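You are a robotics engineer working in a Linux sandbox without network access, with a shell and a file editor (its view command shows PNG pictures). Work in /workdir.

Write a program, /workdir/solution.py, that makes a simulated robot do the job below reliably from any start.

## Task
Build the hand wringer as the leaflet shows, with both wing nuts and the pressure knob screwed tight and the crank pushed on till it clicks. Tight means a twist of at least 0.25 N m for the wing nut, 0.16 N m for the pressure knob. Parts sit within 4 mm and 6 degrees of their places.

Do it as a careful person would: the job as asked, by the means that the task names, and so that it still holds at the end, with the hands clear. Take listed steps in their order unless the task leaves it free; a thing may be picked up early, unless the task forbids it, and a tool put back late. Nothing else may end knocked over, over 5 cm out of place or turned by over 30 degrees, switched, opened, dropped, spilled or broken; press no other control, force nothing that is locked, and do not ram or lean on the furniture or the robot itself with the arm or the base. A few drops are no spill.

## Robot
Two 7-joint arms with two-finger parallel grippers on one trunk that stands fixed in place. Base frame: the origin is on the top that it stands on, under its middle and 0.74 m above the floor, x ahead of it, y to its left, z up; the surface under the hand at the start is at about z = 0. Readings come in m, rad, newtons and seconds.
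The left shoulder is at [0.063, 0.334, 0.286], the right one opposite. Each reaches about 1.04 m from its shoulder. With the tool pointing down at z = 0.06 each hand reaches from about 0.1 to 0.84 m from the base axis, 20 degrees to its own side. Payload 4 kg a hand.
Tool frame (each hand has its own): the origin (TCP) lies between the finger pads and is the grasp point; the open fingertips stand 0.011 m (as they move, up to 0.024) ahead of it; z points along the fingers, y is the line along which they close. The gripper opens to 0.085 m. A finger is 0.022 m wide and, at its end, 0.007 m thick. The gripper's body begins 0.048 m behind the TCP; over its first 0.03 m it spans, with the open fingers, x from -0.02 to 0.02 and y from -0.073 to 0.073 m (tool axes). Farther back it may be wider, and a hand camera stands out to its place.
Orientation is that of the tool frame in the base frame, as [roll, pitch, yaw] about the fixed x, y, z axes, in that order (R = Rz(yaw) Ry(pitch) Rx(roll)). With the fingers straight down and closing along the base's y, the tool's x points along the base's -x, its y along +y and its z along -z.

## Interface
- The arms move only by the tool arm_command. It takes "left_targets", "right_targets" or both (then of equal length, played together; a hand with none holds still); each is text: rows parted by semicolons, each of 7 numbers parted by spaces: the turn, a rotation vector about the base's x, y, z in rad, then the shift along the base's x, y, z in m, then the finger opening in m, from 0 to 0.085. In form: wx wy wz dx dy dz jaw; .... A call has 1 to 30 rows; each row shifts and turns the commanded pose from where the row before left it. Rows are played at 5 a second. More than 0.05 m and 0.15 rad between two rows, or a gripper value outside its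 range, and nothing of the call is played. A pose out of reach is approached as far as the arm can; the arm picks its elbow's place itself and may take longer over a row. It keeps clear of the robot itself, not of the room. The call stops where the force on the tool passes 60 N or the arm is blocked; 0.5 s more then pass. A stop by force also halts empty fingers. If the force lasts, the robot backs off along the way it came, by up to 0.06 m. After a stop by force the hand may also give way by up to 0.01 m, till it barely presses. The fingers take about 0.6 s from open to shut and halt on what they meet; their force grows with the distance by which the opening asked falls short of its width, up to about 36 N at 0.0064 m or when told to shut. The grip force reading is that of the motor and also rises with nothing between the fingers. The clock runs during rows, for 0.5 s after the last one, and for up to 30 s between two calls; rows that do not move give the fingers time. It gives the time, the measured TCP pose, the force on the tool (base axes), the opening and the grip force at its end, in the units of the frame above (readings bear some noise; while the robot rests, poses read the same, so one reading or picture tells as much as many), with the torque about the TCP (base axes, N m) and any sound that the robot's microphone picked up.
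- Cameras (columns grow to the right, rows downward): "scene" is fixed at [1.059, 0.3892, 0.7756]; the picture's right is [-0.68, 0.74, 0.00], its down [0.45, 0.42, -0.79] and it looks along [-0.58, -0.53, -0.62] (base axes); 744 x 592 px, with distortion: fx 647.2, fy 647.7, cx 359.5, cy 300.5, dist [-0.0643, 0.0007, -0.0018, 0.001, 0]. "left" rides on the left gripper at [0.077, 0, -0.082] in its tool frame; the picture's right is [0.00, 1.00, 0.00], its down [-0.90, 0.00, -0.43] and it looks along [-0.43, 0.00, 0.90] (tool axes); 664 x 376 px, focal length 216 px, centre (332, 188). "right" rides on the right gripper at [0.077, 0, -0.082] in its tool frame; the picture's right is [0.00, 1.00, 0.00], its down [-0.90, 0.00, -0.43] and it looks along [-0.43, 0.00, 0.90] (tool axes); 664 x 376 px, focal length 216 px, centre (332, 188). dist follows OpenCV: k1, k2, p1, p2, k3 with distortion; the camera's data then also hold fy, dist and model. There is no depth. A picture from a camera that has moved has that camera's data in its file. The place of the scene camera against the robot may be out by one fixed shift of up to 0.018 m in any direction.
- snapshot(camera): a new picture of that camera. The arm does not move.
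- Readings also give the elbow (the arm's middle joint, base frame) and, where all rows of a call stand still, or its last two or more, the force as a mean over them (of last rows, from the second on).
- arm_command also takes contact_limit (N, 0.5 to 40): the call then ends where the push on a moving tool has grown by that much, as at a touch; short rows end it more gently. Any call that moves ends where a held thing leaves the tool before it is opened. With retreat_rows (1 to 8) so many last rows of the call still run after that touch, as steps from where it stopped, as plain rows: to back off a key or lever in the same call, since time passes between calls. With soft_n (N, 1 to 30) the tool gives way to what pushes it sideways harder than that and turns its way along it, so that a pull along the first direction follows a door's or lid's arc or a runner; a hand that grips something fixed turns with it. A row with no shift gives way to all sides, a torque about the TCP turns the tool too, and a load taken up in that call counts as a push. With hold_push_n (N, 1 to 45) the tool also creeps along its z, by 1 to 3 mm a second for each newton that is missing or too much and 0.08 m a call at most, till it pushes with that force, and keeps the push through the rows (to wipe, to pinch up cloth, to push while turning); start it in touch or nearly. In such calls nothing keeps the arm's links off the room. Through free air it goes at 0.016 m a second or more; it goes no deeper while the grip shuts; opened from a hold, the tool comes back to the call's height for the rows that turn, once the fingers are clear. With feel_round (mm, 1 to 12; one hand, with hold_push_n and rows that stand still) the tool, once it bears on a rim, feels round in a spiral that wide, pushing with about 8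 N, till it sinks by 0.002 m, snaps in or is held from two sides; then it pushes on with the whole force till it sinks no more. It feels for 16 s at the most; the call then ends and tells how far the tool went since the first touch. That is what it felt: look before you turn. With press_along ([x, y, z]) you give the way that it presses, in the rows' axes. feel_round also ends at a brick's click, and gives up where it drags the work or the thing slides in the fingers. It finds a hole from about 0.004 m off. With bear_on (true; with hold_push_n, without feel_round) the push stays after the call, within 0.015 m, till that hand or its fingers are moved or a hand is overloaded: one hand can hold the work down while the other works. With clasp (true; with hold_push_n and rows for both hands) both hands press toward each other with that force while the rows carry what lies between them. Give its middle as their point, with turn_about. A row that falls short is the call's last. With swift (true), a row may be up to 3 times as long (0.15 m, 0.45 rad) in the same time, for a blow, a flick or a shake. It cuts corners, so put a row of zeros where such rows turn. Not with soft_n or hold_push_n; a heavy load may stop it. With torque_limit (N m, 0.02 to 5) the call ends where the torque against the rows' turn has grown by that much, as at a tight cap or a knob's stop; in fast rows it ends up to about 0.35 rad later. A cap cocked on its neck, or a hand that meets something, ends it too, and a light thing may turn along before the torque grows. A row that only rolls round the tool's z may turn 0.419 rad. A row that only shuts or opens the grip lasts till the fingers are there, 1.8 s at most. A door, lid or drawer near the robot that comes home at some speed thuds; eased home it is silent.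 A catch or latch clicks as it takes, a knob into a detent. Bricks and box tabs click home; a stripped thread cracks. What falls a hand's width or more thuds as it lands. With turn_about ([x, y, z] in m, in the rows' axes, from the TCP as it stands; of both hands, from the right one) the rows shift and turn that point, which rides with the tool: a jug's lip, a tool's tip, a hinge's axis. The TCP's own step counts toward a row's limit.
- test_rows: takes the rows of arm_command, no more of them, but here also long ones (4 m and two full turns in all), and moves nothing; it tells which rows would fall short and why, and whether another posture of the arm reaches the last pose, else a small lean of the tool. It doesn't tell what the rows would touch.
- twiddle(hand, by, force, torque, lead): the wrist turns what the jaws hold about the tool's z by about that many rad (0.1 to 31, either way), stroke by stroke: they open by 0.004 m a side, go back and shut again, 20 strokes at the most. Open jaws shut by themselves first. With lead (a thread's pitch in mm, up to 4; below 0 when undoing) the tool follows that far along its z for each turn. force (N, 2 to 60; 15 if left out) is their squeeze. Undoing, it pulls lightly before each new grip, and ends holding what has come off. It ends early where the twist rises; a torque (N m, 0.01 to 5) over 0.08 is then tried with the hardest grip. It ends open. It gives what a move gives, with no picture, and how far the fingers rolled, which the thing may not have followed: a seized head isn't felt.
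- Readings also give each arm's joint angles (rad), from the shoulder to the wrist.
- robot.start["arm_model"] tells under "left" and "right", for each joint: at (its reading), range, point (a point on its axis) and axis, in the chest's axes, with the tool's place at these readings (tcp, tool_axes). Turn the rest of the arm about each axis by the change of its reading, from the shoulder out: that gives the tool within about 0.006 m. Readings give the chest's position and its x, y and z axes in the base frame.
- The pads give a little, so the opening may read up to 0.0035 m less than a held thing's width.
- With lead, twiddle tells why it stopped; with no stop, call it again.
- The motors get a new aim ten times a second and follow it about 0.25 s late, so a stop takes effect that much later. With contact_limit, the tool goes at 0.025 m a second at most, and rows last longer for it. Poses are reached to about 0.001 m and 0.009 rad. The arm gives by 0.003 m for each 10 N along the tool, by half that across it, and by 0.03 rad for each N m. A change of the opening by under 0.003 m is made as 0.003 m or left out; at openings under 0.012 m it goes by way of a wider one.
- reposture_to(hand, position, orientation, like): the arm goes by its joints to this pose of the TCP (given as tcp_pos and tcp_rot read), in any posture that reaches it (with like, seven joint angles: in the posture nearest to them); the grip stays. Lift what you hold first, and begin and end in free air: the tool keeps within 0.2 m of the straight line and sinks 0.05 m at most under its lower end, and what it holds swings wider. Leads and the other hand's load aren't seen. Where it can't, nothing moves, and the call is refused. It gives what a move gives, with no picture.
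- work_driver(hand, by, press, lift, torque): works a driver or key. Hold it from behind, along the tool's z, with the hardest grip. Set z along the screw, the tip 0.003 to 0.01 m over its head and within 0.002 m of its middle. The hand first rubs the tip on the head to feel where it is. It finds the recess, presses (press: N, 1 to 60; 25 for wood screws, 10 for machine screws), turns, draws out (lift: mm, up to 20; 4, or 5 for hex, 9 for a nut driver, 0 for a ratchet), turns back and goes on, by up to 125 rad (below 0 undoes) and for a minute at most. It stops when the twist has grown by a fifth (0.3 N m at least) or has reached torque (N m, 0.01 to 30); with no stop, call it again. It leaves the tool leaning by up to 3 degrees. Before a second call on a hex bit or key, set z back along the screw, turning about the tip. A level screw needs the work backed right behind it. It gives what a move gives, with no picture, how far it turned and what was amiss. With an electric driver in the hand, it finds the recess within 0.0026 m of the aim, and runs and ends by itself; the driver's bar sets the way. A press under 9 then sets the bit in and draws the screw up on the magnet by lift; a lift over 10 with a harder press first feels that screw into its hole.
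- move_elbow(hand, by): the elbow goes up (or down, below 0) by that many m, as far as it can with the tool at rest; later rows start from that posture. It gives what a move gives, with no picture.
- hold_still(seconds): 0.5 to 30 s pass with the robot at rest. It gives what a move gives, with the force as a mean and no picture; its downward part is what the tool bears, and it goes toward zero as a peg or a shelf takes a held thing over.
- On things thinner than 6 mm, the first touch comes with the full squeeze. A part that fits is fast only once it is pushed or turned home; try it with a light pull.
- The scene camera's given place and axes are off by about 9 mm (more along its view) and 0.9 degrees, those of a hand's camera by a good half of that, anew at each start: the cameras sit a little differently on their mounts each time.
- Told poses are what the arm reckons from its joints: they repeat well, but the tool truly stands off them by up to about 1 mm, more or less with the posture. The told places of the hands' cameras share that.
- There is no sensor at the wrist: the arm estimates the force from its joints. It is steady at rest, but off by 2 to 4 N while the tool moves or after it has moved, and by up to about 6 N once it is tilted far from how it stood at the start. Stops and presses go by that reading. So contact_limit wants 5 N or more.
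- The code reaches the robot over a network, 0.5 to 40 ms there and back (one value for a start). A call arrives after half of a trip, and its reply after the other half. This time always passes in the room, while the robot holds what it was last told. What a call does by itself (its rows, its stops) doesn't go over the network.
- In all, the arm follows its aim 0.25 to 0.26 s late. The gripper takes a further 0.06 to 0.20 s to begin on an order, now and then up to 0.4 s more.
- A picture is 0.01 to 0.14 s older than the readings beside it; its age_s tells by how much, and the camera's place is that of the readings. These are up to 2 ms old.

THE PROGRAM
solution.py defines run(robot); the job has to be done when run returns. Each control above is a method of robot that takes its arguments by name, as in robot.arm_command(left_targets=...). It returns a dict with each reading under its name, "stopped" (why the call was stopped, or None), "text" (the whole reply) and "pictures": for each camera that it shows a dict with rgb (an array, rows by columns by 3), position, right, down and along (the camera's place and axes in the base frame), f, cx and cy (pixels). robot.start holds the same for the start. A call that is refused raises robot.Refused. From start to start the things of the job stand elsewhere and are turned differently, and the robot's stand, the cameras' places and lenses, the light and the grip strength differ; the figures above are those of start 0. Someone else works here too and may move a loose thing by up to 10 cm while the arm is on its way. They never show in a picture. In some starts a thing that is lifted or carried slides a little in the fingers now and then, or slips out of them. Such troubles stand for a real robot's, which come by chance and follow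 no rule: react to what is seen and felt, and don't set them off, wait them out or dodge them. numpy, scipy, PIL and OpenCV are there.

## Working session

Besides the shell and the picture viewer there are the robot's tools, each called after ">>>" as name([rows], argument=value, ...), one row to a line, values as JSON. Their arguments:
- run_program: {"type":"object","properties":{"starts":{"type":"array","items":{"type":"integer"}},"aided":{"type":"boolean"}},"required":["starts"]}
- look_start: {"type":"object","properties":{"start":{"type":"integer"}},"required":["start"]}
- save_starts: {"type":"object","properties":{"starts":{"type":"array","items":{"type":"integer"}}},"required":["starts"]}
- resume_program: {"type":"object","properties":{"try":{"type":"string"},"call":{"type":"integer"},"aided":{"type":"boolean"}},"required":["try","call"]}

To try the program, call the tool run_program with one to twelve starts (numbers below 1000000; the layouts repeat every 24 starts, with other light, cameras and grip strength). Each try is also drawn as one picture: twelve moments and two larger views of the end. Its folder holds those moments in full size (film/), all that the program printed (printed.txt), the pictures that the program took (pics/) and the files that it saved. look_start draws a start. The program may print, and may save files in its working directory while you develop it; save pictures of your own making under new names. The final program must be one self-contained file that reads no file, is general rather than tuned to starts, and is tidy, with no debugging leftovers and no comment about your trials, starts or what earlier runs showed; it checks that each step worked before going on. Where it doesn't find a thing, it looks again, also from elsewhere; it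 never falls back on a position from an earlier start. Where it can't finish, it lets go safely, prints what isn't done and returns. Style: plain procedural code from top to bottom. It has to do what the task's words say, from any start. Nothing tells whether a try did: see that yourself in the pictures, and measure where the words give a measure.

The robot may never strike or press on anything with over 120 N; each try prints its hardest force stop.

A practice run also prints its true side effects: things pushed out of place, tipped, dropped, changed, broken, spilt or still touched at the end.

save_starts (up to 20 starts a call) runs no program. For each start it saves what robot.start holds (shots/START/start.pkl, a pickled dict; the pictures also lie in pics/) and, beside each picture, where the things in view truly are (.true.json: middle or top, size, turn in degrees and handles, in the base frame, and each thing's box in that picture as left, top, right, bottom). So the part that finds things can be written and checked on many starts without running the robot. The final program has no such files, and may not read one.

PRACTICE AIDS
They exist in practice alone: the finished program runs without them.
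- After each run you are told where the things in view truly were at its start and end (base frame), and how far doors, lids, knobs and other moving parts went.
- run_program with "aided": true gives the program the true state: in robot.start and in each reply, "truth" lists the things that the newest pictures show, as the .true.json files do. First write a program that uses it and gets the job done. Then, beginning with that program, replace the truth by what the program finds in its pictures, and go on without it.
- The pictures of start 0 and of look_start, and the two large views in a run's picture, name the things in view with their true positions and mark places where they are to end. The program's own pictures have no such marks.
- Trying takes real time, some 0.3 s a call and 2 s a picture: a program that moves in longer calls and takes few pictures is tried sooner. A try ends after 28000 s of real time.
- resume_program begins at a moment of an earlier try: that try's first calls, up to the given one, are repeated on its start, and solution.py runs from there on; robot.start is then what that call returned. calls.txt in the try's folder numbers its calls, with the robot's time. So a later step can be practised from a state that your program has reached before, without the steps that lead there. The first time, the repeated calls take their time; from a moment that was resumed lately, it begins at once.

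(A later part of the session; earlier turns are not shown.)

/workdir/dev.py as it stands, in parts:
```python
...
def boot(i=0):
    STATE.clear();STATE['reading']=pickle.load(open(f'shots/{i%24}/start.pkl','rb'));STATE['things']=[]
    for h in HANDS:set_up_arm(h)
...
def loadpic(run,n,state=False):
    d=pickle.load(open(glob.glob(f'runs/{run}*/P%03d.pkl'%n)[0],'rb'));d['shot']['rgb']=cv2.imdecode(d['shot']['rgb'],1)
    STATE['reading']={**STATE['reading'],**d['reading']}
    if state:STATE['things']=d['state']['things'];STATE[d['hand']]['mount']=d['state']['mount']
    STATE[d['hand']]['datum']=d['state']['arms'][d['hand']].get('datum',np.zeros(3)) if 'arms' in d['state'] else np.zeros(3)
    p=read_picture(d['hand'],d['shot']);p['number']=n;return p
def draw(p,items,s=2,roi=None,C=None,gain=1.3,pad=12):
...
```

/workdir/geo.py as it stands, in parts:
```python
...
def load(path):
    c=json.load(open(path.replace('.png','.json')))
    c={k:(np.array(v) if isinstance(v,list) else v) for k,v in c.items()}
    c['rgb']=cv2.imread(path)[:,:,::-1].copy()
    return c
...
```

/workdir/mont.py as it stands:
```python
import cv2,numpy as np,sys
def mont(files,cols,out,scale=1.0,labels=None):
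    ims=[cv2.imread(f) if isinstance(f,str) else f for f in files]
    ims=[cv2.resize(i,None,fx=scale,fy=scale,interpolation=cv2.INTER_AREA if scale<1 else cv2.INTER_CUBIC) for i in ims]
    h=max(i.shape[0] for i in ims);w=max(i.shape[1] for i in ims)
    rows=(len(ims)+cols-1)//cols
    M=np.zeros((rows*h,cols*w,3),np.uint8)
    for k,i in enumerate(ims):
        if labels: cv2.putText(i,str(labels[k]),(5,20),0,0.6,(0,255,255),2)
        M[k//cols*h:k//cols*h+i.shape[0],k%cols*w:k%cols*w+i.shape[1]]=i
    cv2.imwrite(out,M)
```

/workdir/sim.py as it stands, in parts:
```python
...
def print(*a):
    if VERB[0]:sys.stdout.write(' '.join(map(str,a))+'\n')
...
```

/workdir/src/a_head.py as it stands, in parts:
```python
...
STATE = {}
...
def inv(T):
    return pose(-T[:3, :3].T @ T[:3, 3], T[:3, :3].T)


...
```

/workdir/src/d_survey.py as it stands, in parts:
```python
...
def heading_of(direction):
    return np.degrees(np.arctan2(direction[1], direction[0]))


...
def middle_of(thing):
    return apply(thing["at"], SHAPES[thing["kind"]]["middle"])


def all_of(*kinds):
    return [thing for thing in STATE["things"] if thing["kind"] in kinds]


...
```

```bash
cd /workdir && cat src/d_survey.py
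```

```text
# ---------------------------------------------------------------- looking about

def view_pose(target, far, heading, slant):
    """The tool's pose at which the camera sees target from so far, so many degrees off the upright."""
    return (pose(target) @ turn(Z, heading) @ turn(Y, -slant) @ shift(z=far) @ turn(Y, 13.5) @ DOWN
            @ pose(-CAMERA[:3, 3]))


def can_stand(hand, T):
    """The posture for T if the hand has room there, else None."""
    joints = posture(hand, T, reading(hand, "joint angles"))
    free = joints is not None and T[0, 3] > 0.04 and room_now(hand, joints) > 0
    return joints if free and way_clear(hand, [T], 0.025, STATE["floor"] + 0.01) else None


def look_from(hand, poses):
    """Takes a picture from the first of these poses that the hand can get to; gives a list of one picture or none."""
    for T in poses:
        joints = can_stand(hand, T)
        if joints is not None and travel(hand, T, joints, detours=False):
            return [take_picture(hand)]
    return []


def look_down(hand, target, far, headings, slant=13.5):
    """Takes a picture of a place, from as nearly above it as the arm allows."""
    toward = unit((STATE[hand]["shoulder"] - target) * (1, 1, 0))
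    return look_from(hand, [view_pose(target + step * toward, far, heading, slant)
                            for step in (0, 0.04, -0.04, 0.08, -0.08, 0.12, 0.18, 0.24, 0.32) for heading in headings])


def heading_of(direction):
    return np.degrees(np.arctan2(direction[1], direction[0]))


def find_frame():
    """Seeks the wringer's frame in front of the robot; gives its rough pose and the pictures taken."""
    pictures = []
    for x, y in ((0.35, -0.38), (0.35, -0.2), (0.55, -0.3), (0.35, -0.6), (0.35, 0), (0.2, -0.4)):
        pictures += look_down("right", np.array([x, y, 0]), 0.44, (90, 120, 60))
        if len(pictures) < 2:
            continue
        found = []
        for T in sweep("frame", pictures, (0.4, -0.25), 0.45, [], 2):
            middle = apply(T, SHAPES["frame"]["middle"])
            poses = [about(middle, turn(Z, half + yaw)) @ T for half in (0, 180) for yaw in (-4, -2, 0, 2, 4)]
            found += match("frame", poses, pictures, [], 0.04)
        score, T = max(found, key=lambda pair: pair[0])
        log("frame", score, T[:3, 3], heading_of(T[:3, 0]))  # DEV
        if score > 0.6:
            return T, pictures
    raise RuntimeError("the wringer's frame wasn't found")


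def set_datum(hand, offset, pictures):
    """Shifts all that an arm reckons by an offset, so that both arms agree on where the frame stands."""
    arm = STATE[hand]
    arm.update(datum=offset, bias=arm["bias"] + offset, aim=pose(offset) @ arm["aim"])
    for picture in pictures:
        if picture["hand"] == hand:
            picture["tool"] = pose(offset) @ picture["tool"]


def survey():
    """Finds the frame, calibrates both hand cameras on it and takes pictures of the whole top."""
    park("left")
    rough, pictures = find_frame()
    frame = {"kind": "frame", "at": rough}
    STATE["things"].append(frame)
    front = heading_of(rough[:3, 0])
    for hand, side in (("right", -1), ("left", 1)):
        views = []
        for heading, slant in ((0, 0), (90, 25), (180, 10), (270, 25)):
            heading = front + 90 - side * heading + 180 * (side > 0)
            views += look_down(hand, apply(rough, (0.012, 0, 0.05)), 0.34, (heading, heading + 20, heading - 20), slant)
        found, share = calibrate(hand, views, frame["at"])
        if share < 0.45:
            raise RuntimeError(f"the {hand} camera couldn't be calibrated")
        if hand == "right":
            frame["at"] = shift(z=-found[2, 3]) @ found
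        pictures += views
        set_datum(hand, (frame["at"] - found)[:3, 3], pictures)
        for x, y in ((0.18, 0.1), (0.16, 0.3), (0.08, 0.48), (-0.05, 0.27)):
            heading = front + 90 * side
            pictures += look_down(hand, apply(rough, (x, side * y, 0)), 0.4, (heading, heading + 30, heading - 30))
        park(hand)
    return pictures


def look_closer(frame, far):
    """Takes pictures of the top round the frame, piece by piece."""
    pictures = []
    for hand, side in (("right", -1), ("left", 1)):
        for y, x in itertools.product(np.arange(0.05, 0.6, 0.6 * far), np.arange(-0.06, 0.3, 0.55 * far)):
            heading = heading_of(frame[:3, 0]) + 90 * side
            pictures += look_down(hand, apply(frame, (x, side * y, 0)), far, (heading, heading + 60, heading - 60))
        park(hand)
    return pictures


def middle_of(thing):
    return apply(thing["at"], SHAPES[thing["kind"]]["middle"])


def all_of(*kinds):
    return [thing for thing in STATE["things"] if thing["kind"] in kinds]


def screens(*but):
    """The things that hide parts rather than bear them."""
    return [thing for thing in loose_things(but) if thing["kind"] not in ("feed board", "rack", "roller rest")]


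def best_views(pictures, kind, T, blockers, count=3):
    """The pictures that show a thing at T most fully and most closely."""
    shape = SHAPES[kind]
    points = apply(T, shape["at"][::len(shape["at"]) // 25])
    merits = []
    for picture in pictures:
        C = camera(picture)
        local = apply(inv(C), points)
        spots = pixels(picture, local)
        shown = (local[:, 2] > 0.03) & np.all((spots > 6) & (spots < np.subtract(picture["rgb"].shape[1::-1], 7)), 1)
        for other, B in picture["hands"] + models(blockers):
            shown &= ~hidden(other, apply(inv(B), points), apply(inv(B), C[:3, 3]))
        offset = C[:3, 3] - points.mean(0)
        merits.append(shown.mean() ** 3 * abs(offset[2]) / np.linalg.norm(offset) ** 2.5)
    return [pictures[i] for i in np.argsort(merits)[::-1][:count] if merits[i] > 0.15 * max(merits)]


def floors_under(kind, place):
    """The heights at which a thing over this place may rest."""
    floors = [0.0, FLOORS.get(kind, 0.0)]
    for thing in loose_things():
        if thing["kind"] not in (kind, "leaflet", "roller rest") and SHAPES[thing["kind"]]["radius"] > 0.06:
            spot = apply(inv(thing["at"]), place)[:2]
            floors += [high[2] + thing["at"][2, 3] for low, high in SHAPES[thing["kind"]]["bounds"]
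                       if np.all(spot > low[:2] - 0.008) and np.all(spot < high[:2] + 0.008)]
    return [floor for i, floor in enumerate(floors)
            if floor < 0.03 and all(abs(floor - other) > 0.0045 for other in floors[:i])]


def examine(kind, rough, pictures, blockers):
    """Tries the ways in which a thing may lie near a rough pose; gives the best as a thing with its score."""
    shape = SHAPES[kind]
    middle = apply(rough, shape["middle"])
    views = best_views(pictures, kind, rough, blockers)
    if not views:
        return {"kind": kind, "at": rough, "score": 0.0}
    if shape["radius"] < 0.06:
        poses = [T for floor in floors_under(kind, middle) for T in rest_poses(kind, middle, floor, 16)]
    else:
        poses = [shift(z=floor - lowest(shape, rough)) @ about(middle, turn(Z, half + yaw)) @ rough
                 for floor in floors_under(kind, middle) for half in (0, 180) for yaw in (-4, -2, 0, 2, 4)]
    starts = []
    for _, T in match(kind, poses, views, blockers, 0.012):
        if len(starts) < 4 and all(angle(T, other) > 20 or distance(T, other) > 0.004 for other in starts):
            starts.append(T)
    return max((judge(kind, T, views, blockers) for T in starts + [rough]), key=lambda thing: thing["score"])


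def judge(kind, start, views, blockers):
    """Fits a pose to the pictures and scores it by colours, outline and edges."""
    shape = SHAPES[kind]
    tip, sink = (0.04, 0.001) if shape["radius"] < 0.06 else (0.002, 0.0004)
    T, share = fit_pose(kind, start, views, blockers, (0.004, 0.004, sink, tip, tip, 0.15), (3, 2, 2, 1.5))
    afloat = max(0.0, abs(lowest(shape, T) - lowest(shape, start)) - 0.002)
    score = match(kind, [T], views, blockers, 0)[0][0] + share - 50 * afloat
    log("    judge", kind, apply(T, SHAPES[kind]["middle"]), T[2, :3], "%.0f" % heading_of(T[:3, 0]), "score %.2f share %.2f" % (score, share))  # DEV
    return {"kind": kind, "at": T, "score": score}


def overlap(a, b):
    """Whether two findings claim the same piece of the top."""
    return (np.linalg.norm((middle_of(a) - middle_of(b))[:2]) < 0.014
            or clearance(SHAPES[a["kind"]], a["at"], SHAPES[b["kind"]], b["at"], 0.001) < -0.005)


def find_leaflet(pictures, frame):
    shape = SHAPES["leaflet"]
    found = []
    for T in sweep("leaflet", pictures, middle_of(frame), 0.6, [frame], 3):
        if T[:3, 0] @ frame["at"][:3, 0] < 0:
            T = about(apply(T, shape["middle"]), turn(Z, 180)) @ T
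        for slide in (-0.03, 0, 0.03):
            found.append(fit_pose("leaflet", T @ shift(y=slide), pictures, [frame], (0.02, 0.02, 1e-4, 1e-4, 1e-4, 0.05),
                                  (12, 8, 5, 3, 2)))
    T, share = max(found, key=lambda pair: pair[1])
    return {"kind": "leaflet", "at": T, "score": share}


def find_rack(pictures, blockers):
    """Finds the rack under the two washers."""
    first, second = (middle_of(washer) for washer in all_of("washer"))
    found = []
    for a, b in ((first, second), (second, first)):
        T = pose((a + b) * (0.5, 0.5, 0)) @ turn(Z, heading_of(b - a) - 90) @ shift(y=0.03515)
        views = best_views(pictures, "rack", T, blockers, 4)
        found += [judge("rack", T, views, blockers)] if views else []
    rack = max(found, key=lambda thing: thing["score"])
    return {**rack, "usual": rack["score"]}


COUNTS = ({"top bar": 1, "lower roller": 1, "upper roller": 1, "leaf spring": 1, "drip pan": 1, "feed board": 1},
          {"lower bearing": 2, "upper bearing": 2, "washer": 2, "wing nut": 2, "pressure knob": 1, "crank": 1})


def take_stock(pictures):
    """Finds the parts that aren't known yet in the pictures, the long ones first."""
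    frame = all_of("frame")[0]
    for counts in COUNTS:
        blockers = screens()
        found = []
        for kind, count in counts.items():
            if len(all_of(kind)) < count:
                places = sweep(kind, pictures, apply(frame["at"], (0.05, 0, 0)), 0.66, blockers, count + 2)
                found += [examine(kind, T, pictures, blockers) for T in places]
        for thing in sorted(found, key=lambda thing: -thing["score"]):
            log("  found", thing["kind"], middle_of(thing), "%.2f" % thing["score"])  # DEV
            if (len(all_of(thing["kind"])) < counts[thing["kind"]] and thing["score"] > 0.8
                    and not any(overlap(thing, other) for other in STATE["things"])):
                STATE["things"].append({**thing, "usual": thing["score"]})


def outline_top():
    """Notes how far the top is known to go: it bears the middles of all things."""
    STATE["top"] = ConvexHull([middle_of(thing)[:2] for thing in STATE["things"]]).equations


def map_the_top():
    """Finds the frame, the leaflet, every part and what the parts lie on."""
    pictures = survey()
    frame = all_of("frame")[0]
    STATE["things"].append(find_leaflet([p for p in pictures if p["hand"] == "right"], frame))
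    STATE["floor"] = 0.05
    for far in (0.3, 0.24, None):
        take_stock(pictures)
        missing = [kind for counts in COUNTS for kind, count in counts.items() if len(all_of(kind)) < count]
        if not missing:
            break
        log("TROUBLE missing", missing)  # DEV
        if not far:
            raise RuntimeError("not found: " + ", ".join(missing))
        pictures += look_closer(frame["at"], far)
    STATE["things"].append(find_rack(pictures, all_of("frame", "leaflet")))
    lower, upper = (thing["at"] for thing in all_of("lower roller") + all_of("upper roller"))
    STATE["things"].append({"kind": "roller rest",
                            "at": pose((lower + upper)[:3, 3] * (0.5, 0.5, 0)) @ turn(Z, heading_of(lower[:3, 0]))})
    outline_top()


def level(thing):
    """Takes the noise out of the pose of a thing that lies flat."""
    kind, middle = thing["kind"], middle_of(thing)
    for (down, _), likeness in itertools.product(RESTS[kind], likenesses(kind)[:2]):
        now = (thing["at"] @ likeness)[:3, :3] @ down
        if between(now, -Z) < (8 if kind == "washer" else 3):
            thing["at"] = about(middle, turn_onto(now, -Z)) @ thing["at"]
            break
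    if kind == "washer":
        thing["at"] = shift(z=max(0, -lowest(SHAPES[kind], thing["at"]))) @ thing["at"]


def refind(thing, pictures, reach, doubt=0.7):
    """Seeks a thing within reach of where it was, asking for this share of its usual score; tells whether it was found."""
    kind, blockers = thing["kind"], screens(thing)
    places = [thing["at"]] if lowest(SHAPES[kind], thing["at"]) < 0.03 else []
    for T in sweep(kind, pictures, middle_of(thing), reach, blockers, 2):
        if not places or np.linalg.norm((apply(T, SHAPES[kind]["middle"]) - middle_of(thing))[:2]) > 0.008:
            places.append(T)
    found = [examine(kind, T, pictures, blockers) for T in places]
    found = [one for one in found if one["score"] > doubt * min(thing["usual"], 1.8)
             and not any(overlap(one, other) for other in blockers)]
    if found:
        best = max(found, key=lambda one: one["score"] - np.linalg.norm(middle_of(one) - middle_of(thing)))
        log("refound", kind, "%.2f" % best["score"], "moved", (middle_of(best) - middle_of(thing)) / MM, "%.1f" % angle(best["at"], thing["at"]), "low %.1f" % (lowest(SHAPES[kind], best["at"]) / MM))  # DEV
        thing.update(best, lost=False, place=None)
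        level(thing)
    return bool(found)
```

```bash
cd /workdir && grep -E "^frame|calib|  found|TROUBLE" runs/025_start115/log.txt | cut -c1-110 | head -50; grep -c picture runs/025_start115/log.txt; cat dev.py
```

```text
frame 1.1041096448898315 [ 0.397 -0.148  0.   ] 45.0
calibrated right [-4.404 -1.249  0.564] [0.006 0.007 0.008] [-1.045 -4.359 -0.807] [ 0.001  0.    -0.002] 0.79
calibrated left [-5.448  0.338 -7.299] [-0.004 -0.012 -0.009] [ 0.829 -0.157 -0.211] [-0.    -0.     0.002] 0.
  found top bar [ 0.768 -0.465  0.01 ] 2.27
  found feed board [0.197 0.05  0.005] 1.95
  found leaf spring [0.168 0.108 0.01 ] 1.94
  found leaf spring [0.172 0.114 0.009] 1.72
  found drip pan [0.124 0.208 0.011] 1.70
  found lower roller [ 0.57  -0.306  0.026] 1.68
  found top bar [ 0.762 -0.471  0.01 ] 1.68
  found leaf spring [0.162 0.101 0.009] 1.64
  found lower roller [ 0.595 -0.284  0.026] 1.47
  found upper roller [ 0.635 -0.356  0.026] 1.47
  found drip pan [0.13  0.218 0.01 ] 1.43
  found top bar [ 0.779 -0.452  0.01 ] 1.42
  found drip pan [0.114 0.197 0.01 ] 1.34
  found upper roller [ 0.582 -0.295  0.026] 1.29
  found lower roller [ 0.56  -0.315  0.026] 1.13
  found upper roller [ 0.627 -0.362  0.026] 1.05
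  found feed board [ 0.018 -0.082  0.005] 1.02
  found feed board [ 0.042 -0.112  0.005] 1.02
  found wing nut [ 0.213 -0.028  0.011] 2.43
  found upper bearing [0.272 0.024 0.013] 2.26
  found wing nut [ 0.432 -0.019  0.011] 2.20
  found lower bearing [ 0.602 -0.053  0.013] 1.93
  found lower bearing [ 0.694 -0.138  0.013] 1.73
  found pressure knob [0.584 0.027 0.017] 1.40
  found upper bearing [ 0.694 -0.138  0.013] 1.30
  found upper bearing [ 0.485 -0.051  0.013] 1.25
  found lower bearing [ 0.485 -0.051  0.013] 1.11
  found pressure knob [0.553 0.016 0.017] 1.00
  found crank [ 0.99  -0.481  0.013] 0.95
  found washer [0.577 0.022 0.001] 0.95
  found pressure knob [ 0.688 -0.14   0.025] 0.91
  found crank [ 1.018 -0.406  0.012] 0.88
  found lower bearing [0.561 0.016 0.019] 0.84
  found crank [ 0.834 -0.641  0.012] 0.84
  found wing nut [0.281 0.137 0.008] 0.81
  found upper bearing [-0.046  0.371  0.019] 0.61
  found washer [0.522 0.016 0.001] 0.00
  found washer [0.456 0.121 0.001] 0.00
  found washer [0.426 0.112 0.001] 0.00
  found wing nut [0.459 0.127 0.011] 0.00
TROUBLE missing ['upper bearing', 'washer', 'pressure knob']
  found upper bearing [ 0.485 -0.051  0.013] 1.56
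  found pressure knob [0.585 0.028 0.017] 1.47
  found pressure knob [0.558 0.017 0.012] 0.83
  found pressure knob [0.557 0.02  0.012] 0.74
  found upper bearing [0.883 0.391 0.013] 0.25
  found upper bearing [0.894 0.333 0.013] 0.25
55
import glob,os,sys
for f in sorted(glob.glob('/workdir/src/*.py')): exec(compile(open(f).read(),f,'exec'))
from mont import mont
VERB=[False]
def log(*a):
    if VERB[0]:print(*a)
def boot(i=0):
    STATE.clear();STATE['reading']=pickle.load(open(f'shots/{i%24}/start.pkl','rb'));STATE['things']=[]
    for h in HANDS:set_up_arm(h)
def oldpic(f,hand='right'):
    c=pickle.load(open(f,'rb'));p=read_picture(hand,c);p['hands']=p['hands'][HANDS.index(hand):][:1];return p
def loadpic(run,n,state=False):
    d=pickle.load(open(glob.glob(f'runs/{run}*/P%03d.pkl'%n)[0],'rb'));d['shot']['rgb']=cv2.imdecode(d['shot']['rgb'],1)
    STATE['reading']={**STATE['reading'],**d['reading']}
    if state:STATE['things']=d['state']['things'];STATE[d['hand']]['mount']=d['state']['mount']
    STATE[d['hand']]['datum']=d['state']['arms'][d['hand']].get('datum',np.zeros(3)) if 'arms' in d['state'] else np.zeros(3)
    p=read_picture(d['hand'],d['shot']);p['number']=n;return p
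def draw(p,items,s=2,roi=None,C=None,gain=1.3,pad=12):
    C=camera(p) if C is None else C
    im=(255*(p['rgb'][:,:,::-1]/255.)**(1/gain)).astype(np.uint8)
    im=cv2.resize(im,None,fx=s,fy=s,interpolation=cv2.INTER_CUBIC);U=[]
    items=[(SHAPES[k] if isinstance(k,str) else k,T) for k,T in items]
    for shape,T in items:
        i=visible_edges(p,shape,T,C,[])
        if not len(i):continue
        d=shape['tangent'][i]*shape['length'][i][:,None]*0.25
        A,B=(pixels(p,apply(inv(C)@T,shape['at'][i]+k*d)) for k in(-1,1));U.append(A)
        for a,b in zip(A,B):cv2.line(im,tuple((((a+.5)*s-.5)*16).astype(int)),tuple((((b+.5)*s-.5)*16).astype(int)),(255,0,255),1,cv2.LINE_AA,4)
    if roi=='auto' and U:
        U=np.vstack(U);lo=np.maximum(U.min(0)-pad,0).astype(int);hi=(U.max(0)+pad).astype(int);roi=(*lo,*(hi-lo))
    if roi and roi!='auto': im=im[roi[1]*s:(roi[1]+roi[3])*s,roi[0]*s:(roi[0]+roi[2])*s]
    return np.ascontiguousarray(im)
def yaw_of(T):return np.degrees(np.arctan2(T[1,0],T[0,0]))
def load_survey(run):
    boot(0);P=[loadpic(run,k) for k in range(18)]
    for h,k in(('right',9),('left',17)):
        d=pickle.load(open(glob.glob(f'runs/{run}*/P%03d.pkl'%k)[0],'rb'));STATE[h]['mount']=d['state']['mount']
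    STATE['things']=d['state']['things'][:1];return P
def ray(p,u,v):
    C=camera(p);return C[:3,3],C[:3,:3]@np.linalg.solve(p['lens'],[u,v,1])
def onz(p,u,v,z=0):
    o,d=ray(p,u,v);return o+d*(z-o[2])/d[2]
def at_picture(run,ns):
    """state as at the last of the pictures ns"""
    boot(int(run.split('start')[1]))
    d=pickle.load(open(glob.glob(f'runs/{run}*/P%03d.pkl'%ns[-1])[0],'rb'))
    S=pickle.load(open(sorted(glob.glob(f'runs/{run}*/S*.pkl'))[0],'rb'))
    STATE.update({k:v for k,v in S.items() if k in('top','floor')});[STATE[h].update(d['state']['arms'][h]) for h in HANDS];STATE['things']=d['state']['things']
    for h in HANDS:
        if STATE[h]['held']:
            t=STATE[h]['held']['thing'];STATE[h]['held']['thing']=min(all_of(t['kind']),key=lambda o:distance(o['at'],t['at']))
    return [loadpic(run,n) for n in ns]
def at_step(run,n):
    last=sorted(glob.glob(f'runs/{run}*/P*.pkl'))
    S=pickle.load(open(glob.glob(f'runs/{run}*/S%02d.pkl'%n)[0],'rb'))
    at_picture(run,[S['count']]);[STATE[h].update(S.pop(h)) for h in HANDS];STATE.update(S);STATE.setdefault('mishaps',[])
    add_columns()
    for t in STATE['things']:t.setdefault('usual',t.get('score'))
    for h in HANDS:STATE[h]['parked']=arm_spine(h,posture(h,parking(h)))
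COL={'brown':(40,70,120),'green':(60,130,50),'steel':(170,170,170),'black':(30,30,30),'red':(40,40,200),'cream':(190,225,235),'blue':(160,110,70),'slate':(90,70,60),'brass':(40,160,200),'wood':(110,170,215),'paper':(235,235,235),'hand':(200,0,200)}
def topview(extra=(),k=650,things=None):
    im=np.full((int(1.0*k),int(1.6*k),3),255,np.uint8)
    def uv(P):P=np.atleast_2d(P);return np.c_[(P[:,1]+1.0)*k,(P[:,0]+0.15)*k]
    for h in HANDS:cv2.circle(im,uv(STATE[h]['shoulder'])[0].astype(int),int(.047*k),(0,0,0),1)
    items=[(SHAPES[t['kind']],t['at']) for t in (things or STATE['things'])]+list(extra)
    ps=[(apply(T,c),col) for s,T in items for c,col in zip(s['corners'],s['colours'])]
    for P,col in sorted(ps,key=lambda p:p[0][:,2].max()):
        H=cv2.convexHull((uv(P)*16).astype(np.int32))
        if col!='hand':cv2.fillConvexPoly(im,H,COL[col],cv2.LINE_AA,4)
        cv2.polylines(im,[H],True,(0,0,0) if col!='hand' else COL[col],1,cv2.LINE_AA,4)
    return im
def add_columns():
    if not all_of('column'):STATE['things']+=[{'kind':'column','at':pose(STATE[h]['shoulder']*(1,1,0))} for h in HANDS]
    if not all_of('mast'):STATE['things']+=[{'kind':'mast','at':np.eye(4)}]
```

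View /workdir/runs/025_start115/film.png

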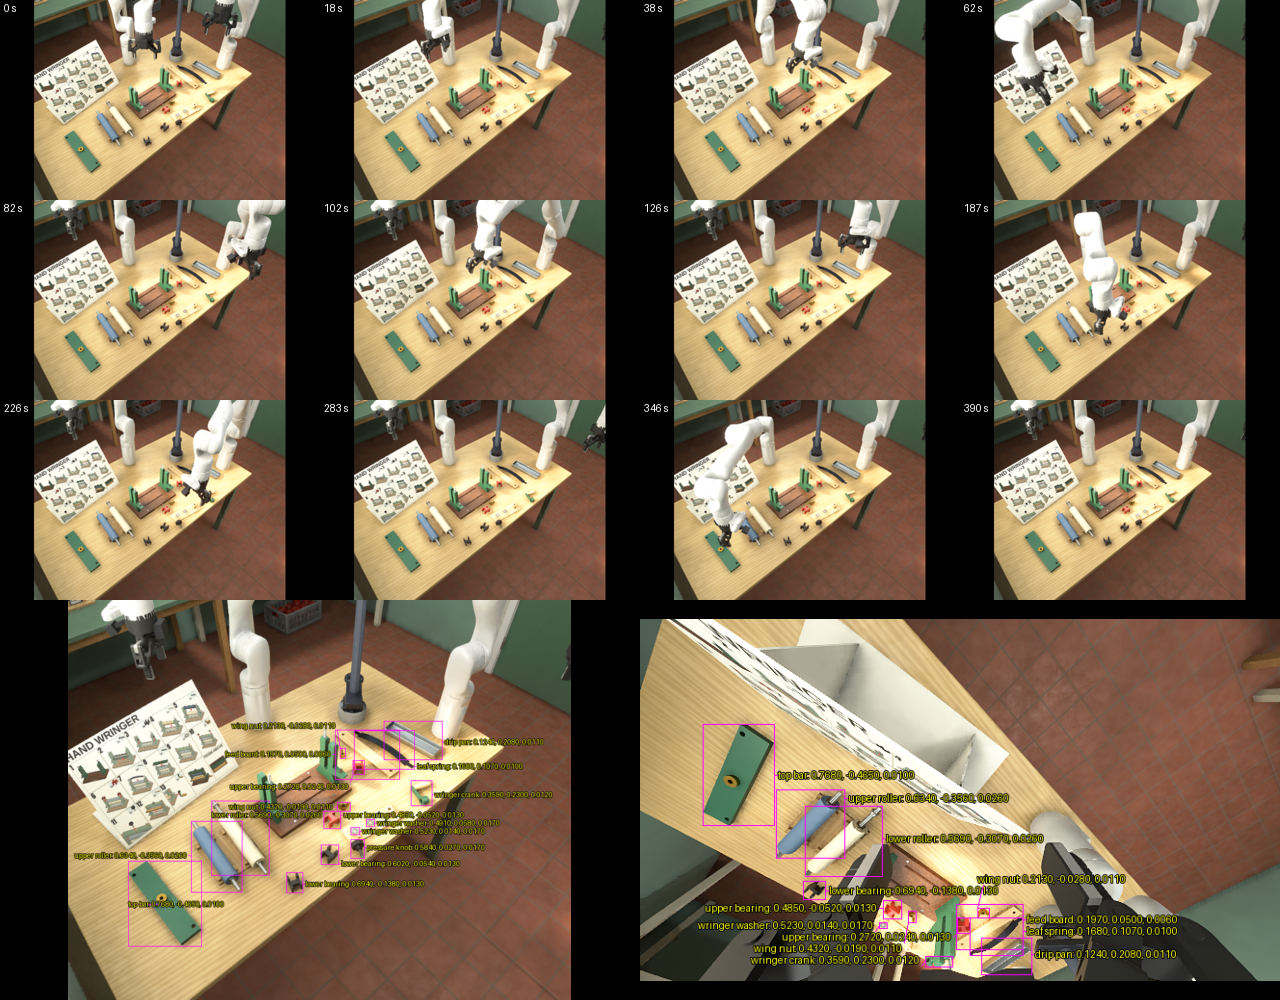

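```bash
cd /workdir && cat > t40.py <<'E'
from dev import *
import sys
boot(115)
d=pickle.load(open(glob.glob('runs/025_start115/P054.pkl')[0],'rb'))
for t in d['state']['things']: print(t['kind'],middle_of(t),'%.0f'%heading_of(t['at'][:3,0]),t.get('score'))
print([ (t['name'],t['centre'],t.get('yaw')) for t in d['truth'] if 'leaf' in t['name']])
STATE['things']=d['state']['things']
ims=[]
for n in (2,6,7,8,15,14):
    p=loadpic('025_start115',n); ims.append(draw(p,[(t['kind'],t['at']) for t in STATE['things'] if t['kind'] in('leaflet',)],s=1,gain=1))
cv2.imwrite('v/a.png',np.vstack([np.hstack(ims[i:i+2]) for i in (0,2,4)]))
E
python3 t40.py; cat src/c_sight.py | sed -n 1,400p | grep -n "^def "
```

```text
mast [0.  0.  0.4] 0 None
column [ 0.059 -0.335  0.165] 0 None
column [0.061 0.335 0.165] 0 None
frame [ 0.408 -0.143  0.097] 45 None
leaflet [0.394 0.144 0.13 ] 44 0.24505962789405333
top bar [ 0.768 -0.465  0.01 ] 138 2.2724068304234986
feed board [0.197 0.05  0.005] -46 1.9546930057907699
leaf spring [0.168 0.108 0.01 ] 140 1.9435974912443277
drip pan [0.124 0.208 0.011] 142 1.6952049115905927
lower roller [ 0.57  -0.306  0.026] 131 1.6839623253898073
upper roller [ 0.635 -0.356  0.026] 131 1.4666939457622927
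wing nut [ 0.213 -0.028  0.011] 13 2.4312332904990606
upper bearing [0.272 0.024 0.013] 9 2.2596720514173287
wing nut [ 0.432 -0.019  0.011] 109 2.197408485843593
lower bearing [ 0.602 -0.053  0.013] 141 1.9263379929492555
lower bearing [ 0.694 -0.138  0.013] 28 1.7339971497690465
crank [ 0.99  -0.481  0.013] -106 0.9535182607162421
washer [0.577 0.022 0.001] -0 0.9497954109573458
[('leaf spring', [0.168, 0.107, 0.01], -130.0)]
22:def read_picture(hand, shot):
40:def take_picture(hand):
50:def camera(picture):
54:def pixels(picture, points):
59:def fill(canvas, points, value):
64:def open_view(picture, blockers):
78:def colour_odds(tones):
84:def colour_shares(tones, colours):
91:def edge_field(image, faint):
99:def ground_maps(picture, free, middle, half, cell, colours):
122:def stencil(shape, T, eye, middle, cell):
162:def correlate(values, weights, reach):
170:def resting(kind, down, place, yaw):
177:def rest_poses(kind, place, floor, degrees):
182:def sweep(kind, pictures, middle, reach, blockers, count):
214:def match(kind, poses, pictures, blockers, reach):
239:def visible_edges(picture, shape, T, C, blockers):
254:def trace_edges(picture, shape, T, C, blockers, radius):
279:def fit_edges(scene, spread, radii):
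309:def scan_edges(shape, poses, views):
327:def models(things):
331:def fit_pose(kind, T, pictures, blockers, spread=(0.004, 0.004, 0.004, 0.03, 0.03, 0.15), radii=(5, 3, 2, 1.5)):
344:def calibrate(hand, pictures, rough):
```

View /workdir/v/a.png

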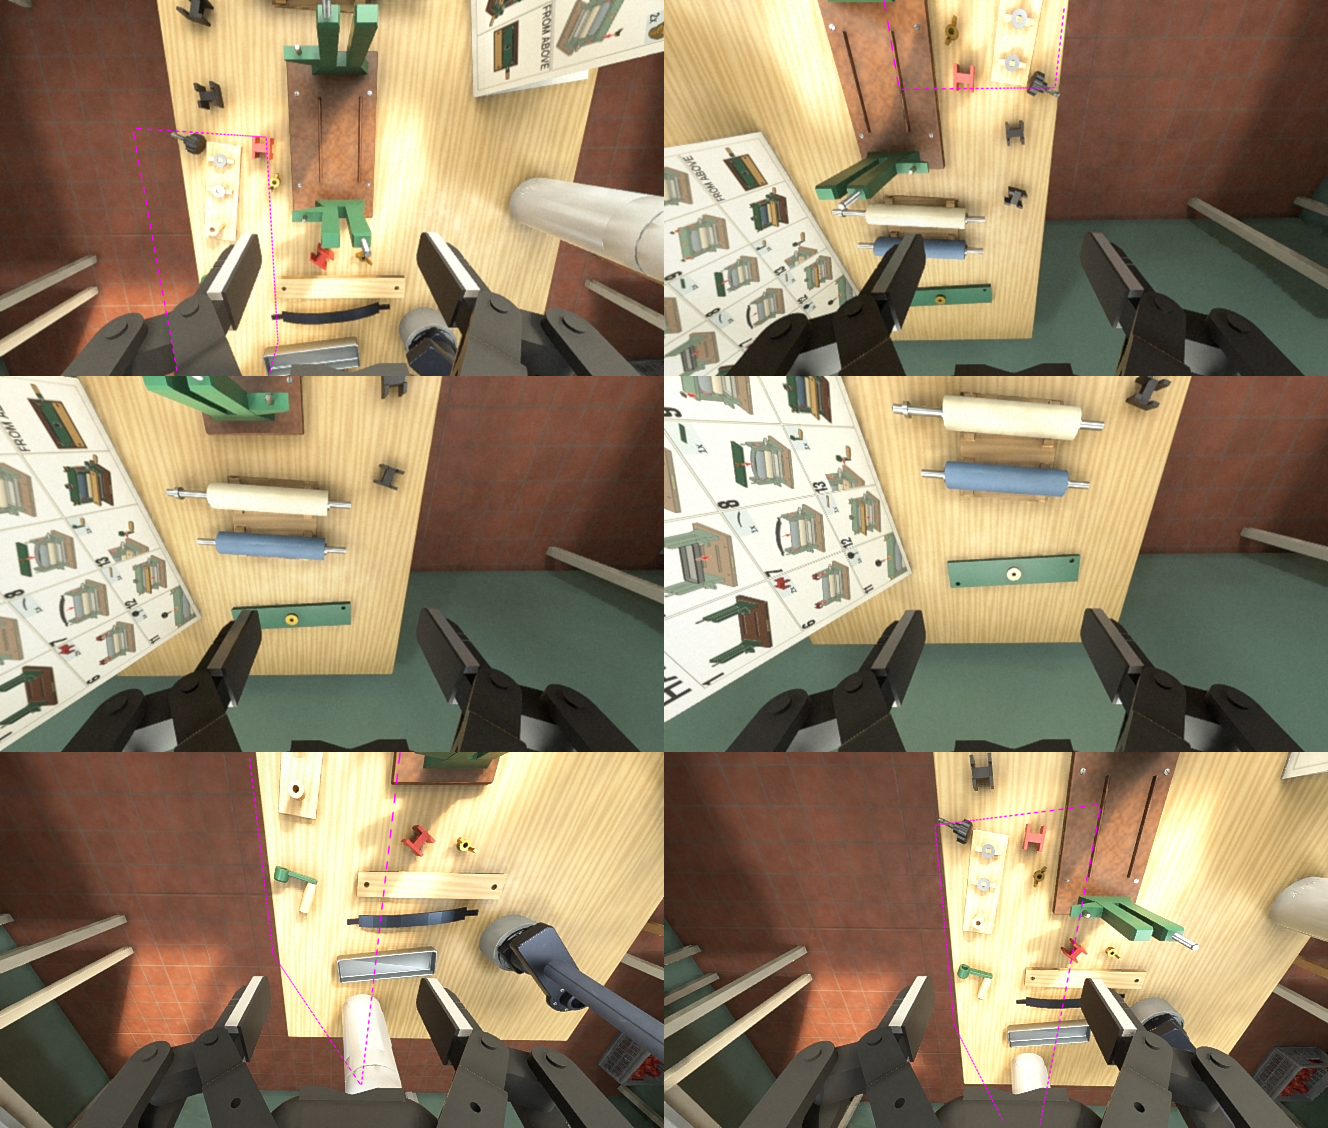

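```bash
cd /workdir && sed -n 1,238p src/c_sight.py; grep -n -A8 '"leaflet"' src/a_head.py | head -40
```

```text
# ---------------------------------------------------------------- pictures

CAMERA = shift(0.077, 0, -0.0815) @ turn(Y, -25.5) @ turn(Z, 90)
# Means and spreads of log(red / green), log(blue / green) and log(green), each less that of the wooden top.
TONES = {
    "wood": ((0.0, 0.0, -0.05), (0.065, 0.07, 0.35)),
    "green": ((-0.46, 0.08, -0.75), (0.14, 0.09, 0.33)),
    "red": ((0.72, 0.07, -1.05), (0.18, 0.12, 0.42)),
    "black": ((-0.07, 0.18, -1.2), (0.08, 0.13, 0.38)),
    "brown": ((0.15, 0.08, -0.72), (0.07, 0.09, 0.3)),
    "brass": ((0.07, -0.42, -0.65), (0.12, 0.22, 0.5)),
    "slate": ((-0.21, 0.35, -0.95), (0.08, 0.11, 0.33)),
    "steel": ((-0.14, 0.26, -0.2), (0.07, 0.1, 0.42)),
    "blue": ((-0.3, 0.44, -0.5), (0.07, 0.08, 0.35)),
    "cream": ((-0.09, 0.15, 0.0), (0.04, 0.05, 0.33)),
    "paper": ((-0.14, 0.26, 0.2), (0.06, 0.09, 0.3)),
}


def read_picture(hand, shot):
    u, _, vt = np.linalg.svd(np.array([shot["right"], shot["down"], shot["along"]]).T)
    rgb = shot["rgb"].astype(np.float32)
    red, green, blue = cv2.split(np.log(rgb + 10))
    tones = cv2.merge([red - green, blue - green, green])
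    coarse = cv2.blur(tones, (3, 3))[::4, ::4].reshape(-1, 3)
    wood = coarse[(coarse[:, 0] > 0) & (coarse[:, 0] < 0.4) & (coarse[:, 1] < -0.15) & (coarse[:, 2] > 4.6)]
    arm = STATE[hand]
    if len(wood) > 0.1 * len(coarse) or "wood" not in arm:
        arm["wood"] = np.median(wood if len(wood) else coarse, axis=0)
    picture = {"hand": hand, "tool": pose(shot["position"] + arm["datum"], u @ vt) @ inv(CAMERA), "rgb": rgb,
               "tones": tones - arm["wood"],
               "lens": np.array([[shot["f"], 0, shot["cx"] - 0.5], [0, shot["f"], shot["cy"] - 0.5], [0, 0, 1]])}
    picture["hands"] = [(hand_model(reading(h, "grip_width"), h != hand), picture["tool"] if h == hand else tool(h))
                        for h in HANDS]
    return picture


def take_picture(hand):
    shot = order("snapshot", camera=hand)["pictures"][hand]
    picture = read_picture(hand, shot)
    keep_picture(hand, shot, picture)  # DEV
    arm = STATE[hand]
    change = 0.3 * (picture["tool"] - arm["aim"])[:3, 3]
    arm["bias"], arm["aim"] = arm["bias"] + change, pose(change) @ arm["aim"]
    return picture


def camera(picture):
    return picture["tool"] @ CAMERA @ STATE[picture["hand"]]["mount"]


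def pixels(picture, points):
    """Where points, given in the camera's frame, fall in the picture."""
    return (points / np.maximum(points[..., 2:], 0.005)) @ picture["lens"][:2].T


def fill(canvas, points, value):
    outline = cv2.convexHull(np.round(points.clip(-5000, 5000) * 16).astype(np.int32))
    cv2.fillConvexPoly(canvas, outline, value, shift=4)


def open_view(picture, blockers):
    """1 where neither a hand nor one of these things covers the top, else 0."""
    free = np.ones(picture["rgb"].shape[:2], np.float32)
    to_camera = inv(camera(picture))
    for shape, T in picture["hands"] + [(SHAPES[thing["kind"]], thing["at"]) for thing in blockers]:
        for corners in shape["corners"]:
            points = apply(to_camera @ T, corners)
            if points[:, 2].min() > 0.005:
                fill(free, pixels(picture, points), 0)
    return cv2.erode(free, np.ones((3, 3)))


# ---------------------------------------------------------------- matching shapes, seen from above

def colour_odds(tones):
    """For each colour, how well every cell's tones agree with it."""
    return {colour: (1 + cv2.transform(np.square((tones - np.float32(mean)) / np.float32(spread)), np.ones((1, 3))) / 5)
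            ** -4 / np.float32(np.prod(spread)) for colour, (mean, spread) in TONES.items()}


def colour_shares(tones, colours):
    """For each of these colours, how likely every cell is to show it."""
    odds = colour_odds(tones)
    rest = 0.25 * sum(odds.values()) + odds["wood"] + 0.01
    return {colour: odds[colour] / (0.75 * odds[colour] + rest - (colour == "wood") * odds["wood"]) for colour in colours}


def edge_field(image, faint):
    """Two maps that hold the edges' doubled angle; edges much stronger than faint count as one."""
    image = cv2.GaussianBlur(image, (0, 0), 0.7)
    gx, gy = (cv2.Sobel(image, cv2.CV_32F, *way, scale=0.125).reshape(*image.shape[:2], -1) for way in ((1, 0), (0, 1)))
    power = np.sum(gx * gx + gy * gy, 2) + faint ** 2
    return {"cos": np.sum(gx * gx - gy * gy, 2) / power, "sin": np.sum(2 * gx * gy, 2) / power}


def ground_maps(picture, free, middle, half, cell, colours):
    """Colours and edges of the picture, laid on the level square of 2 half + 1 cells about middle."""
    size = 2 * half + 1
    C = camera(picture)
    step = cell / 2
    low = np.asarray(middle) - (size - 0.5) * step * np.array([1, 1, 0])
    plane = np.array([[step, 0, low[0]], [0, step, low[1]], [0, 0, low[2]], [0, 0, 1]])
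    H = picture["lens"] @ inv(C)[:3] @ plane
    flat = cv2.warpPerspective(np.dstack([picture["tones"], free]), H, (2 * size, 2 * size),
                               flags=cv2.INTER_LINEAR | cv2.WARP_INVERSE_MAP)
    flat = cv2.resize(flat, (size, size), interpolation=cv2.INTER_AREA)
    cells = 2 * np.arange(size)
    ahead = H[2, 0] * cells + H[2, 1] * cells[:, None] + H[2, 2] > 0.02
    seen = cv2.erode(np.float32((flat[..., 3] > 0.99) & ahead), np.ones((3, 3)))
    tones = np.ascontiguousarray(flat[..., :3])
    maps = colour_shares(tones, colours) | edge_field(tones, 0.04)
    if colours == {"wood"}:
        disc = cv2.getStructuringElement(cv2.MORPH_ELLIPSE, (2 * round(0.007 / cell) + 1,) * 2)
        dark = cv2.morphologyEx(tones[..., 2], cv2.MORPH_BLACKHAT, disc)
        maps["spot"] = (2.5 * (dark - 1.5 * cv2.GaussianBlur(dark, (0, 0), 0.008 / cell))).clip(0, 1)
    return {name: np.float32(values * seen) for name, values in maps.items()}, seen


def stencil(shape, T, eye, middle, cell):
    """What the shape at T adds to the ground maps of a camera at eye, as weights about middle."""
    def cast(points):
        points = apply(T, points)
        return (eye + (points - eye) * (eye[2] - middle[2]) / (eye[2] - points[:, 2:]).clip(0.02) - middle)[:, :2] / cell

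    half = min(int(np.abs(cast(shape["points"])).max()) + 5, 150)
    names = list(dict.fromkeys(shape["colours"]))
    labels, sketch = np.zeros((2, 6 * half + 3, 6 * half + 3), np.uint8)
    local_eye = apply(inv(T), eye)
    for piece in np.argsort([-np.linalg.norm(corners.mean(0) - local_eye) for corners in shape["corners"]]):
        outline, name = 3 * (cast(shape["corners"][piece]) + half) + 1, shape["colours"][piece]
        fill(labels, outline, names.index(name) + 1)
        fill(sketch, outline, names.index(name) + 1 + int(piece) * (name == "wood"))
    spots = np.zeros((2 * half + 1,) * 2, np.float32)
    for place, normal, radius in shape["holes"]:
        if normal @ unit(local_eye - place) > 0.5:
            spot = cast(place[None])[0] + half
            cv2.circle(sketch, np.round(3 * spot + 1).astype(int), round(3 * radius / cell), 9, -1)
            cv2.circle(spots, np.round(spot).astype(int), 1, 1, -1)

    def shrink(canvas):
        return cv2.resize(np.float32(canvas), spots.shape, interpolation=cv2.INTER_AREA)

    masks = {name: shrink(labels == i + 1) for i, name in enumerate(names)}
    weights = edge_field(shrink(sketch), 0.2)
    total = np.hypot(weights["cos"], weights["sin"]).sum() + 1e-6
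    weights = {name: 1.5 * (values - cv2.GaussianBlur(values, (0, 0), 2.5)) / total for name, values in weights.items()}
    body = sum(masks.values())
    roots = {name: np.sqrt(mask.sum() + 1e-6) for name, mask in masks.items()}
    ring = cv2.dilate(body, np.ones((7, 7))) - cv2.dilate(body, np.ones((3, 3)))
    for name, mask in masks.items():
        share = roots[name] / sum(roots.values())
        weights[name] = share * (mask / roots[name] ** 2 - (name != "wood") * ring / (ring.sum() + 1e-6))
    if names == ["wood"]:
        weights["wood"] *= 0.5
        weights["spot"] = 0.5 * spots / (spots.sum() + 1e-6)
    return weights, body / (body.sum() + 1e-6)


def correlate(values, weights, reach):
    """The weighted sums of a map, for every shift of the weights by up to reach cells from its middle."""
    keep = reach + len(weights) // 2
    spare = len(values) // 2 - keep
    values = values[spare:spare + 2 * keep + 1, spare:spare + 2 * keep + 1] if spare >= 0 else np.pad(values, -spare)
    return cv2.matchTemplate(values, np.float32(weights), cv2.TM_CCORR)


def resting(kind, down, place, yaw):
    """The pose of a thing that lies with this direction of its own pointing down, its middle over place."""
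    shape = SHAPES[kind]
    T = turn(Z, yaw) @ (turn(X, 180) if down[2] == 1 else turn_onto(down, -Z)) @ pose(-shape["middle"])
    return shift(place[0], place[1], place[2] - lowest(shape, T)) @ T


def rest_poses(kind, place, floor, degrees):
    return [resting(kind, down, (place[0], place[1], floor), yaw) for down, period in RESTS[kind]
            for yaw in np.linspace(0, period, int(period / degrees) + 1, endpoint=False)]


def sweep(kind, pictures, middle, reach, blockers, count):
    """The likeliest places of a kind within reach of middle, judged from all the pictures laid over each other."""
    shape = SHAPES[kind]
    cell = 0.002 if shape["radius"] < 0.14 and reach < 0.3 else 0.003
    middle = np.array([middle[0], middle[1], LEVELS[kind]])
    cells = int(reach / cell)
    half = cells + int(shape["radius"] / cell) + 6
    grid = np.arange(-half, half + 1) * cell
    sums, total = {}, 1e-3
    for picture in pictures:
        maps, seen = ground_maps(picture, open_view(picture, blockers), middle, half, cell, set(shape["colours"]))
        x, y, z = camera(picture)[:3, 3] - middle
        weight = np.float32(seen * (z * z / ((grid - x) ** 2 + (grid[:, None] - y) ** 2 + z * z)) ** 3)
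        sums = {name: sums.get(name, 0) + values * weight for name, values in maps.items()}
        total = total + weight
    maps = {name: values / total for name, values in sums.items()}
    poses = rest_poses(kind, middle, 0, np.degrees(0.009 / shape["radius"]))
    best, which = np.full((2 * cells + 1,) * 2, -1.0, np.float32), np.zeros((2 * cells + 1,) * 2, int)
    for number, T in enumerate(poses):
        weights = stencil(shape, T, middle + 50 * Z, middle, cell)[0]
        score = sum(correlate(maps[name], values, cells) for name, values in weights.items())
        which[score > best] = number
        best = np.maximum(best, score)
    places = []
    for _ in range(count):
        row, column = np.unravel_index(best.argmax(), best.shape)
        places.append(shift((column - cells) * cell, (row - cells) * cell) @ poses[which[row, column]])
        log("  sweep", kind, "%.2f" % best.max(), apply(places[-1], shape["middle"]))  # DEV
        cv2.circle(best, (int(column), int(row)), int(0.025 / cell), -1, -1)
    return places


def match(kind, poses, pictures, blockers, reach):
    """Slides each of the poses over the pictures by up to reach; gives (score, pose) pairs, the best first."""
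    shape = SHAPES[kind]
    cell = float(np.clip(shape["radius"] / 40, 0.0012, 0.004))
    middle = apply(poses[0], shape["middle"])
    middle[2] = min(middle[2], LEVELS[kind]) if kind == "frame" else middle[2]
    cells = int(reach / cell)
    views = [(camera(picture)[:3, 3], *ground_maps(picture, open_view(picture, blockers), middle,
                                                   cells + int(1.7 * shape["radius"] / cell) + 8, cell,
                                                   set(shape["colours"]))) for picture in pictures]
    found = []
    for T in poses:
        score, cover = 0, 0
        for eye, maps, seen in views:
            weights, body = stencil(shape, T, eye, middle, cell)
            score = score + sum(correlate(maps[name], values, cells) for name, values in weights.items())
            cover = cover + correlate(seen, body, cells)
        score = score / np.maximum(cover, 0.6 * len(views))
        row, column = np.unravel_index(score.argmax(), score.shape)
        found.append((float(score.max()), shift((column - cells) * cell, (row - cells) * cell) @ T))
    return sorted(found, key=lambda pair: -pair[0])


# ---------------------------------------------------------------- fitting edges

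198:    "leaflet": make_shape([("paper", prism([(0, 0), (-150, 260), (-150, 0)], -217.5, 217.5))], spacing=8),
199-    "roller rest": make_shape([("wood", box(-75, 75, -72, 72, 0, 16))], spacing=5),
200-    "column": make_shape([("paper", lathe([(45, 0), (45, 330)], sides=12))], spacing=10),
201-    "mast": make_shape([("steel", lathe([(42, 0), (70, 100)])), ("slate", box(-18, 18, -18, 18, 100, 800))], (), 10),
202-    "drip pan": pan_shape(),
203-    "lower bearing": bearing_shape("black", True),
204-    "upper bearing": bearing_shape("red", False),
205-    "lower roller": roller_shape("cream", True),
206-    "upper roller": roller_shape("blue", False),
--
230:    "frame": [(-Z, 360)], "leaflet": [(-Z, 180)], "rack": [(-Z, 360)], "drip pan": [(-Z, 180)], "feed board": [(-Z, 180)],
231-    "lower bearing": BEARING_RESTS, "upper bearing": BEARING_RESTS, "washer": [(-Z, 1)],
232-    "lower roller": [(-Z, 360)], "upper roller": [(-Z, 180)], "top bar": [(-Z, 180)],
233-    "leaf spring": [(-Z, 180), (X, 360)],
234-    "wing nut": [(-Z, 180), (Z, 180), *((unit(down), 360) for down in ((0.38, 1, 0), (-0.38, 1, 0), (0, 1, 0.7)))],
235-    "pressure knob": [(X, 360), (Z, 1), (unit((1, 0, -0.39)), 360)],
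236-    "crank": [(X, 360), (-X, 360), (-Y, 360)],
237-}
238-# The height at which a kind's outline is sought when it lies on the top.
239:LEVELS = {"frame": 0.015, "leaflet": 0.0, "rack": 0.006, "drip pan": 0.018, "feed board": 0.01, "lower bearing": 0.015,
240-          "upper bearing": 0.015, "washer": 0.018, "lower roller": 0.026, "upper roller": 0.026, "top bar": 0.011,
241-          "leaf spring": 0.012, "wing nut": 0.01, "pressure knob": 0.02, "crank": 0.013}
242-# The heights at which the rack and the roller rest hold their parts.
243-FLOORS = {"washer": 0.0157, "lower roller": 0.006, "upper roller": 0.006}
244-
245-
246-def fingertip(opening):
247-    """How far the fingertips stand ahead of the TCP: they swing forward as they close."""
```

```bash
cd /workdir && cat > t41.py <<'E'
from dev import *
import sys
for d in sorted(glob.glob('runs/02[2-5]*'))+sorted(glob.glob('runs/01[5-9]*')):
    f=sorted(glob.glob(d+'/S00.pkl'))
    if not f: continue
    S=pickle.load(open(f[0],'rb')); STATE['things']=S['things']
    L=all_of('leaflet')[0];Fr=all_of('frame')[0]
    T=inv(Fr['at'])@L['at']
    print(d[5:],'%.2f'%L['score'],np.round(T[:2,3],2),'%.0f'%heading_of(T[:3,0]),'| min',*['%s %.2f'%(t['kind'][:9],t['score']) for t in sorted([t for t in S['things'] if 'usual' in t],key=lambda t:t['score'])[:2]])
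E
python3 t41.py | sort -k2 -n | awk 'NR<=12 || NR%6==0'
```

```text
025_start119 0.37 [-0.21 -0.36] 2 | min wing nut 1.44 upper rol 1.45
024_start107 0.42 [-0.21 -0.38] 2 | min pressure  1.39 upper rol 1.45
024_start102 0.43 [-0.14 -0.34] -2 | min upper rol 1.38 lower bea 1.49
024_start106 0.43 [-0.22 -0.39] -1 | min upper rol 1.49 washer 1.61
019_start49 0.45 [-0.19 -0.41] 1 | min
019_start55 0.45 [-0.14 -0.43] -13 | min
025_start116 0.45 [-0.19 -0.4 ] -1 | min lower bea 1.28 washer 1.40
019_start51 0.46 [-0.21 -0.36] -5 | min
019_start52 0.46 [-0.14 -0.42] 13 | min
024_start101 0.46 [-0.17 -0.35] 4 | min upper rol 1.37 lower bea 1.52
025_start113 0.46 [-0.21 -0.31] -2 | min upper rol 1.44 washer 1.59
025_start117 0.47 [-0.18 -0.26] -14 | min upper rol 1.43 lower bea 1.64
024_start108 0.49 [-0.22 -0.34] 0 | min upper rol 1.53 pressure  1.61
024_start105 0.53 [-0.19 -0.35] 9 | min upper rol 1.49 crank 1.60
024_start103 0.58 [-0.15 -0.43] -13 | min wing nut 1.44 pressure  1.55
```

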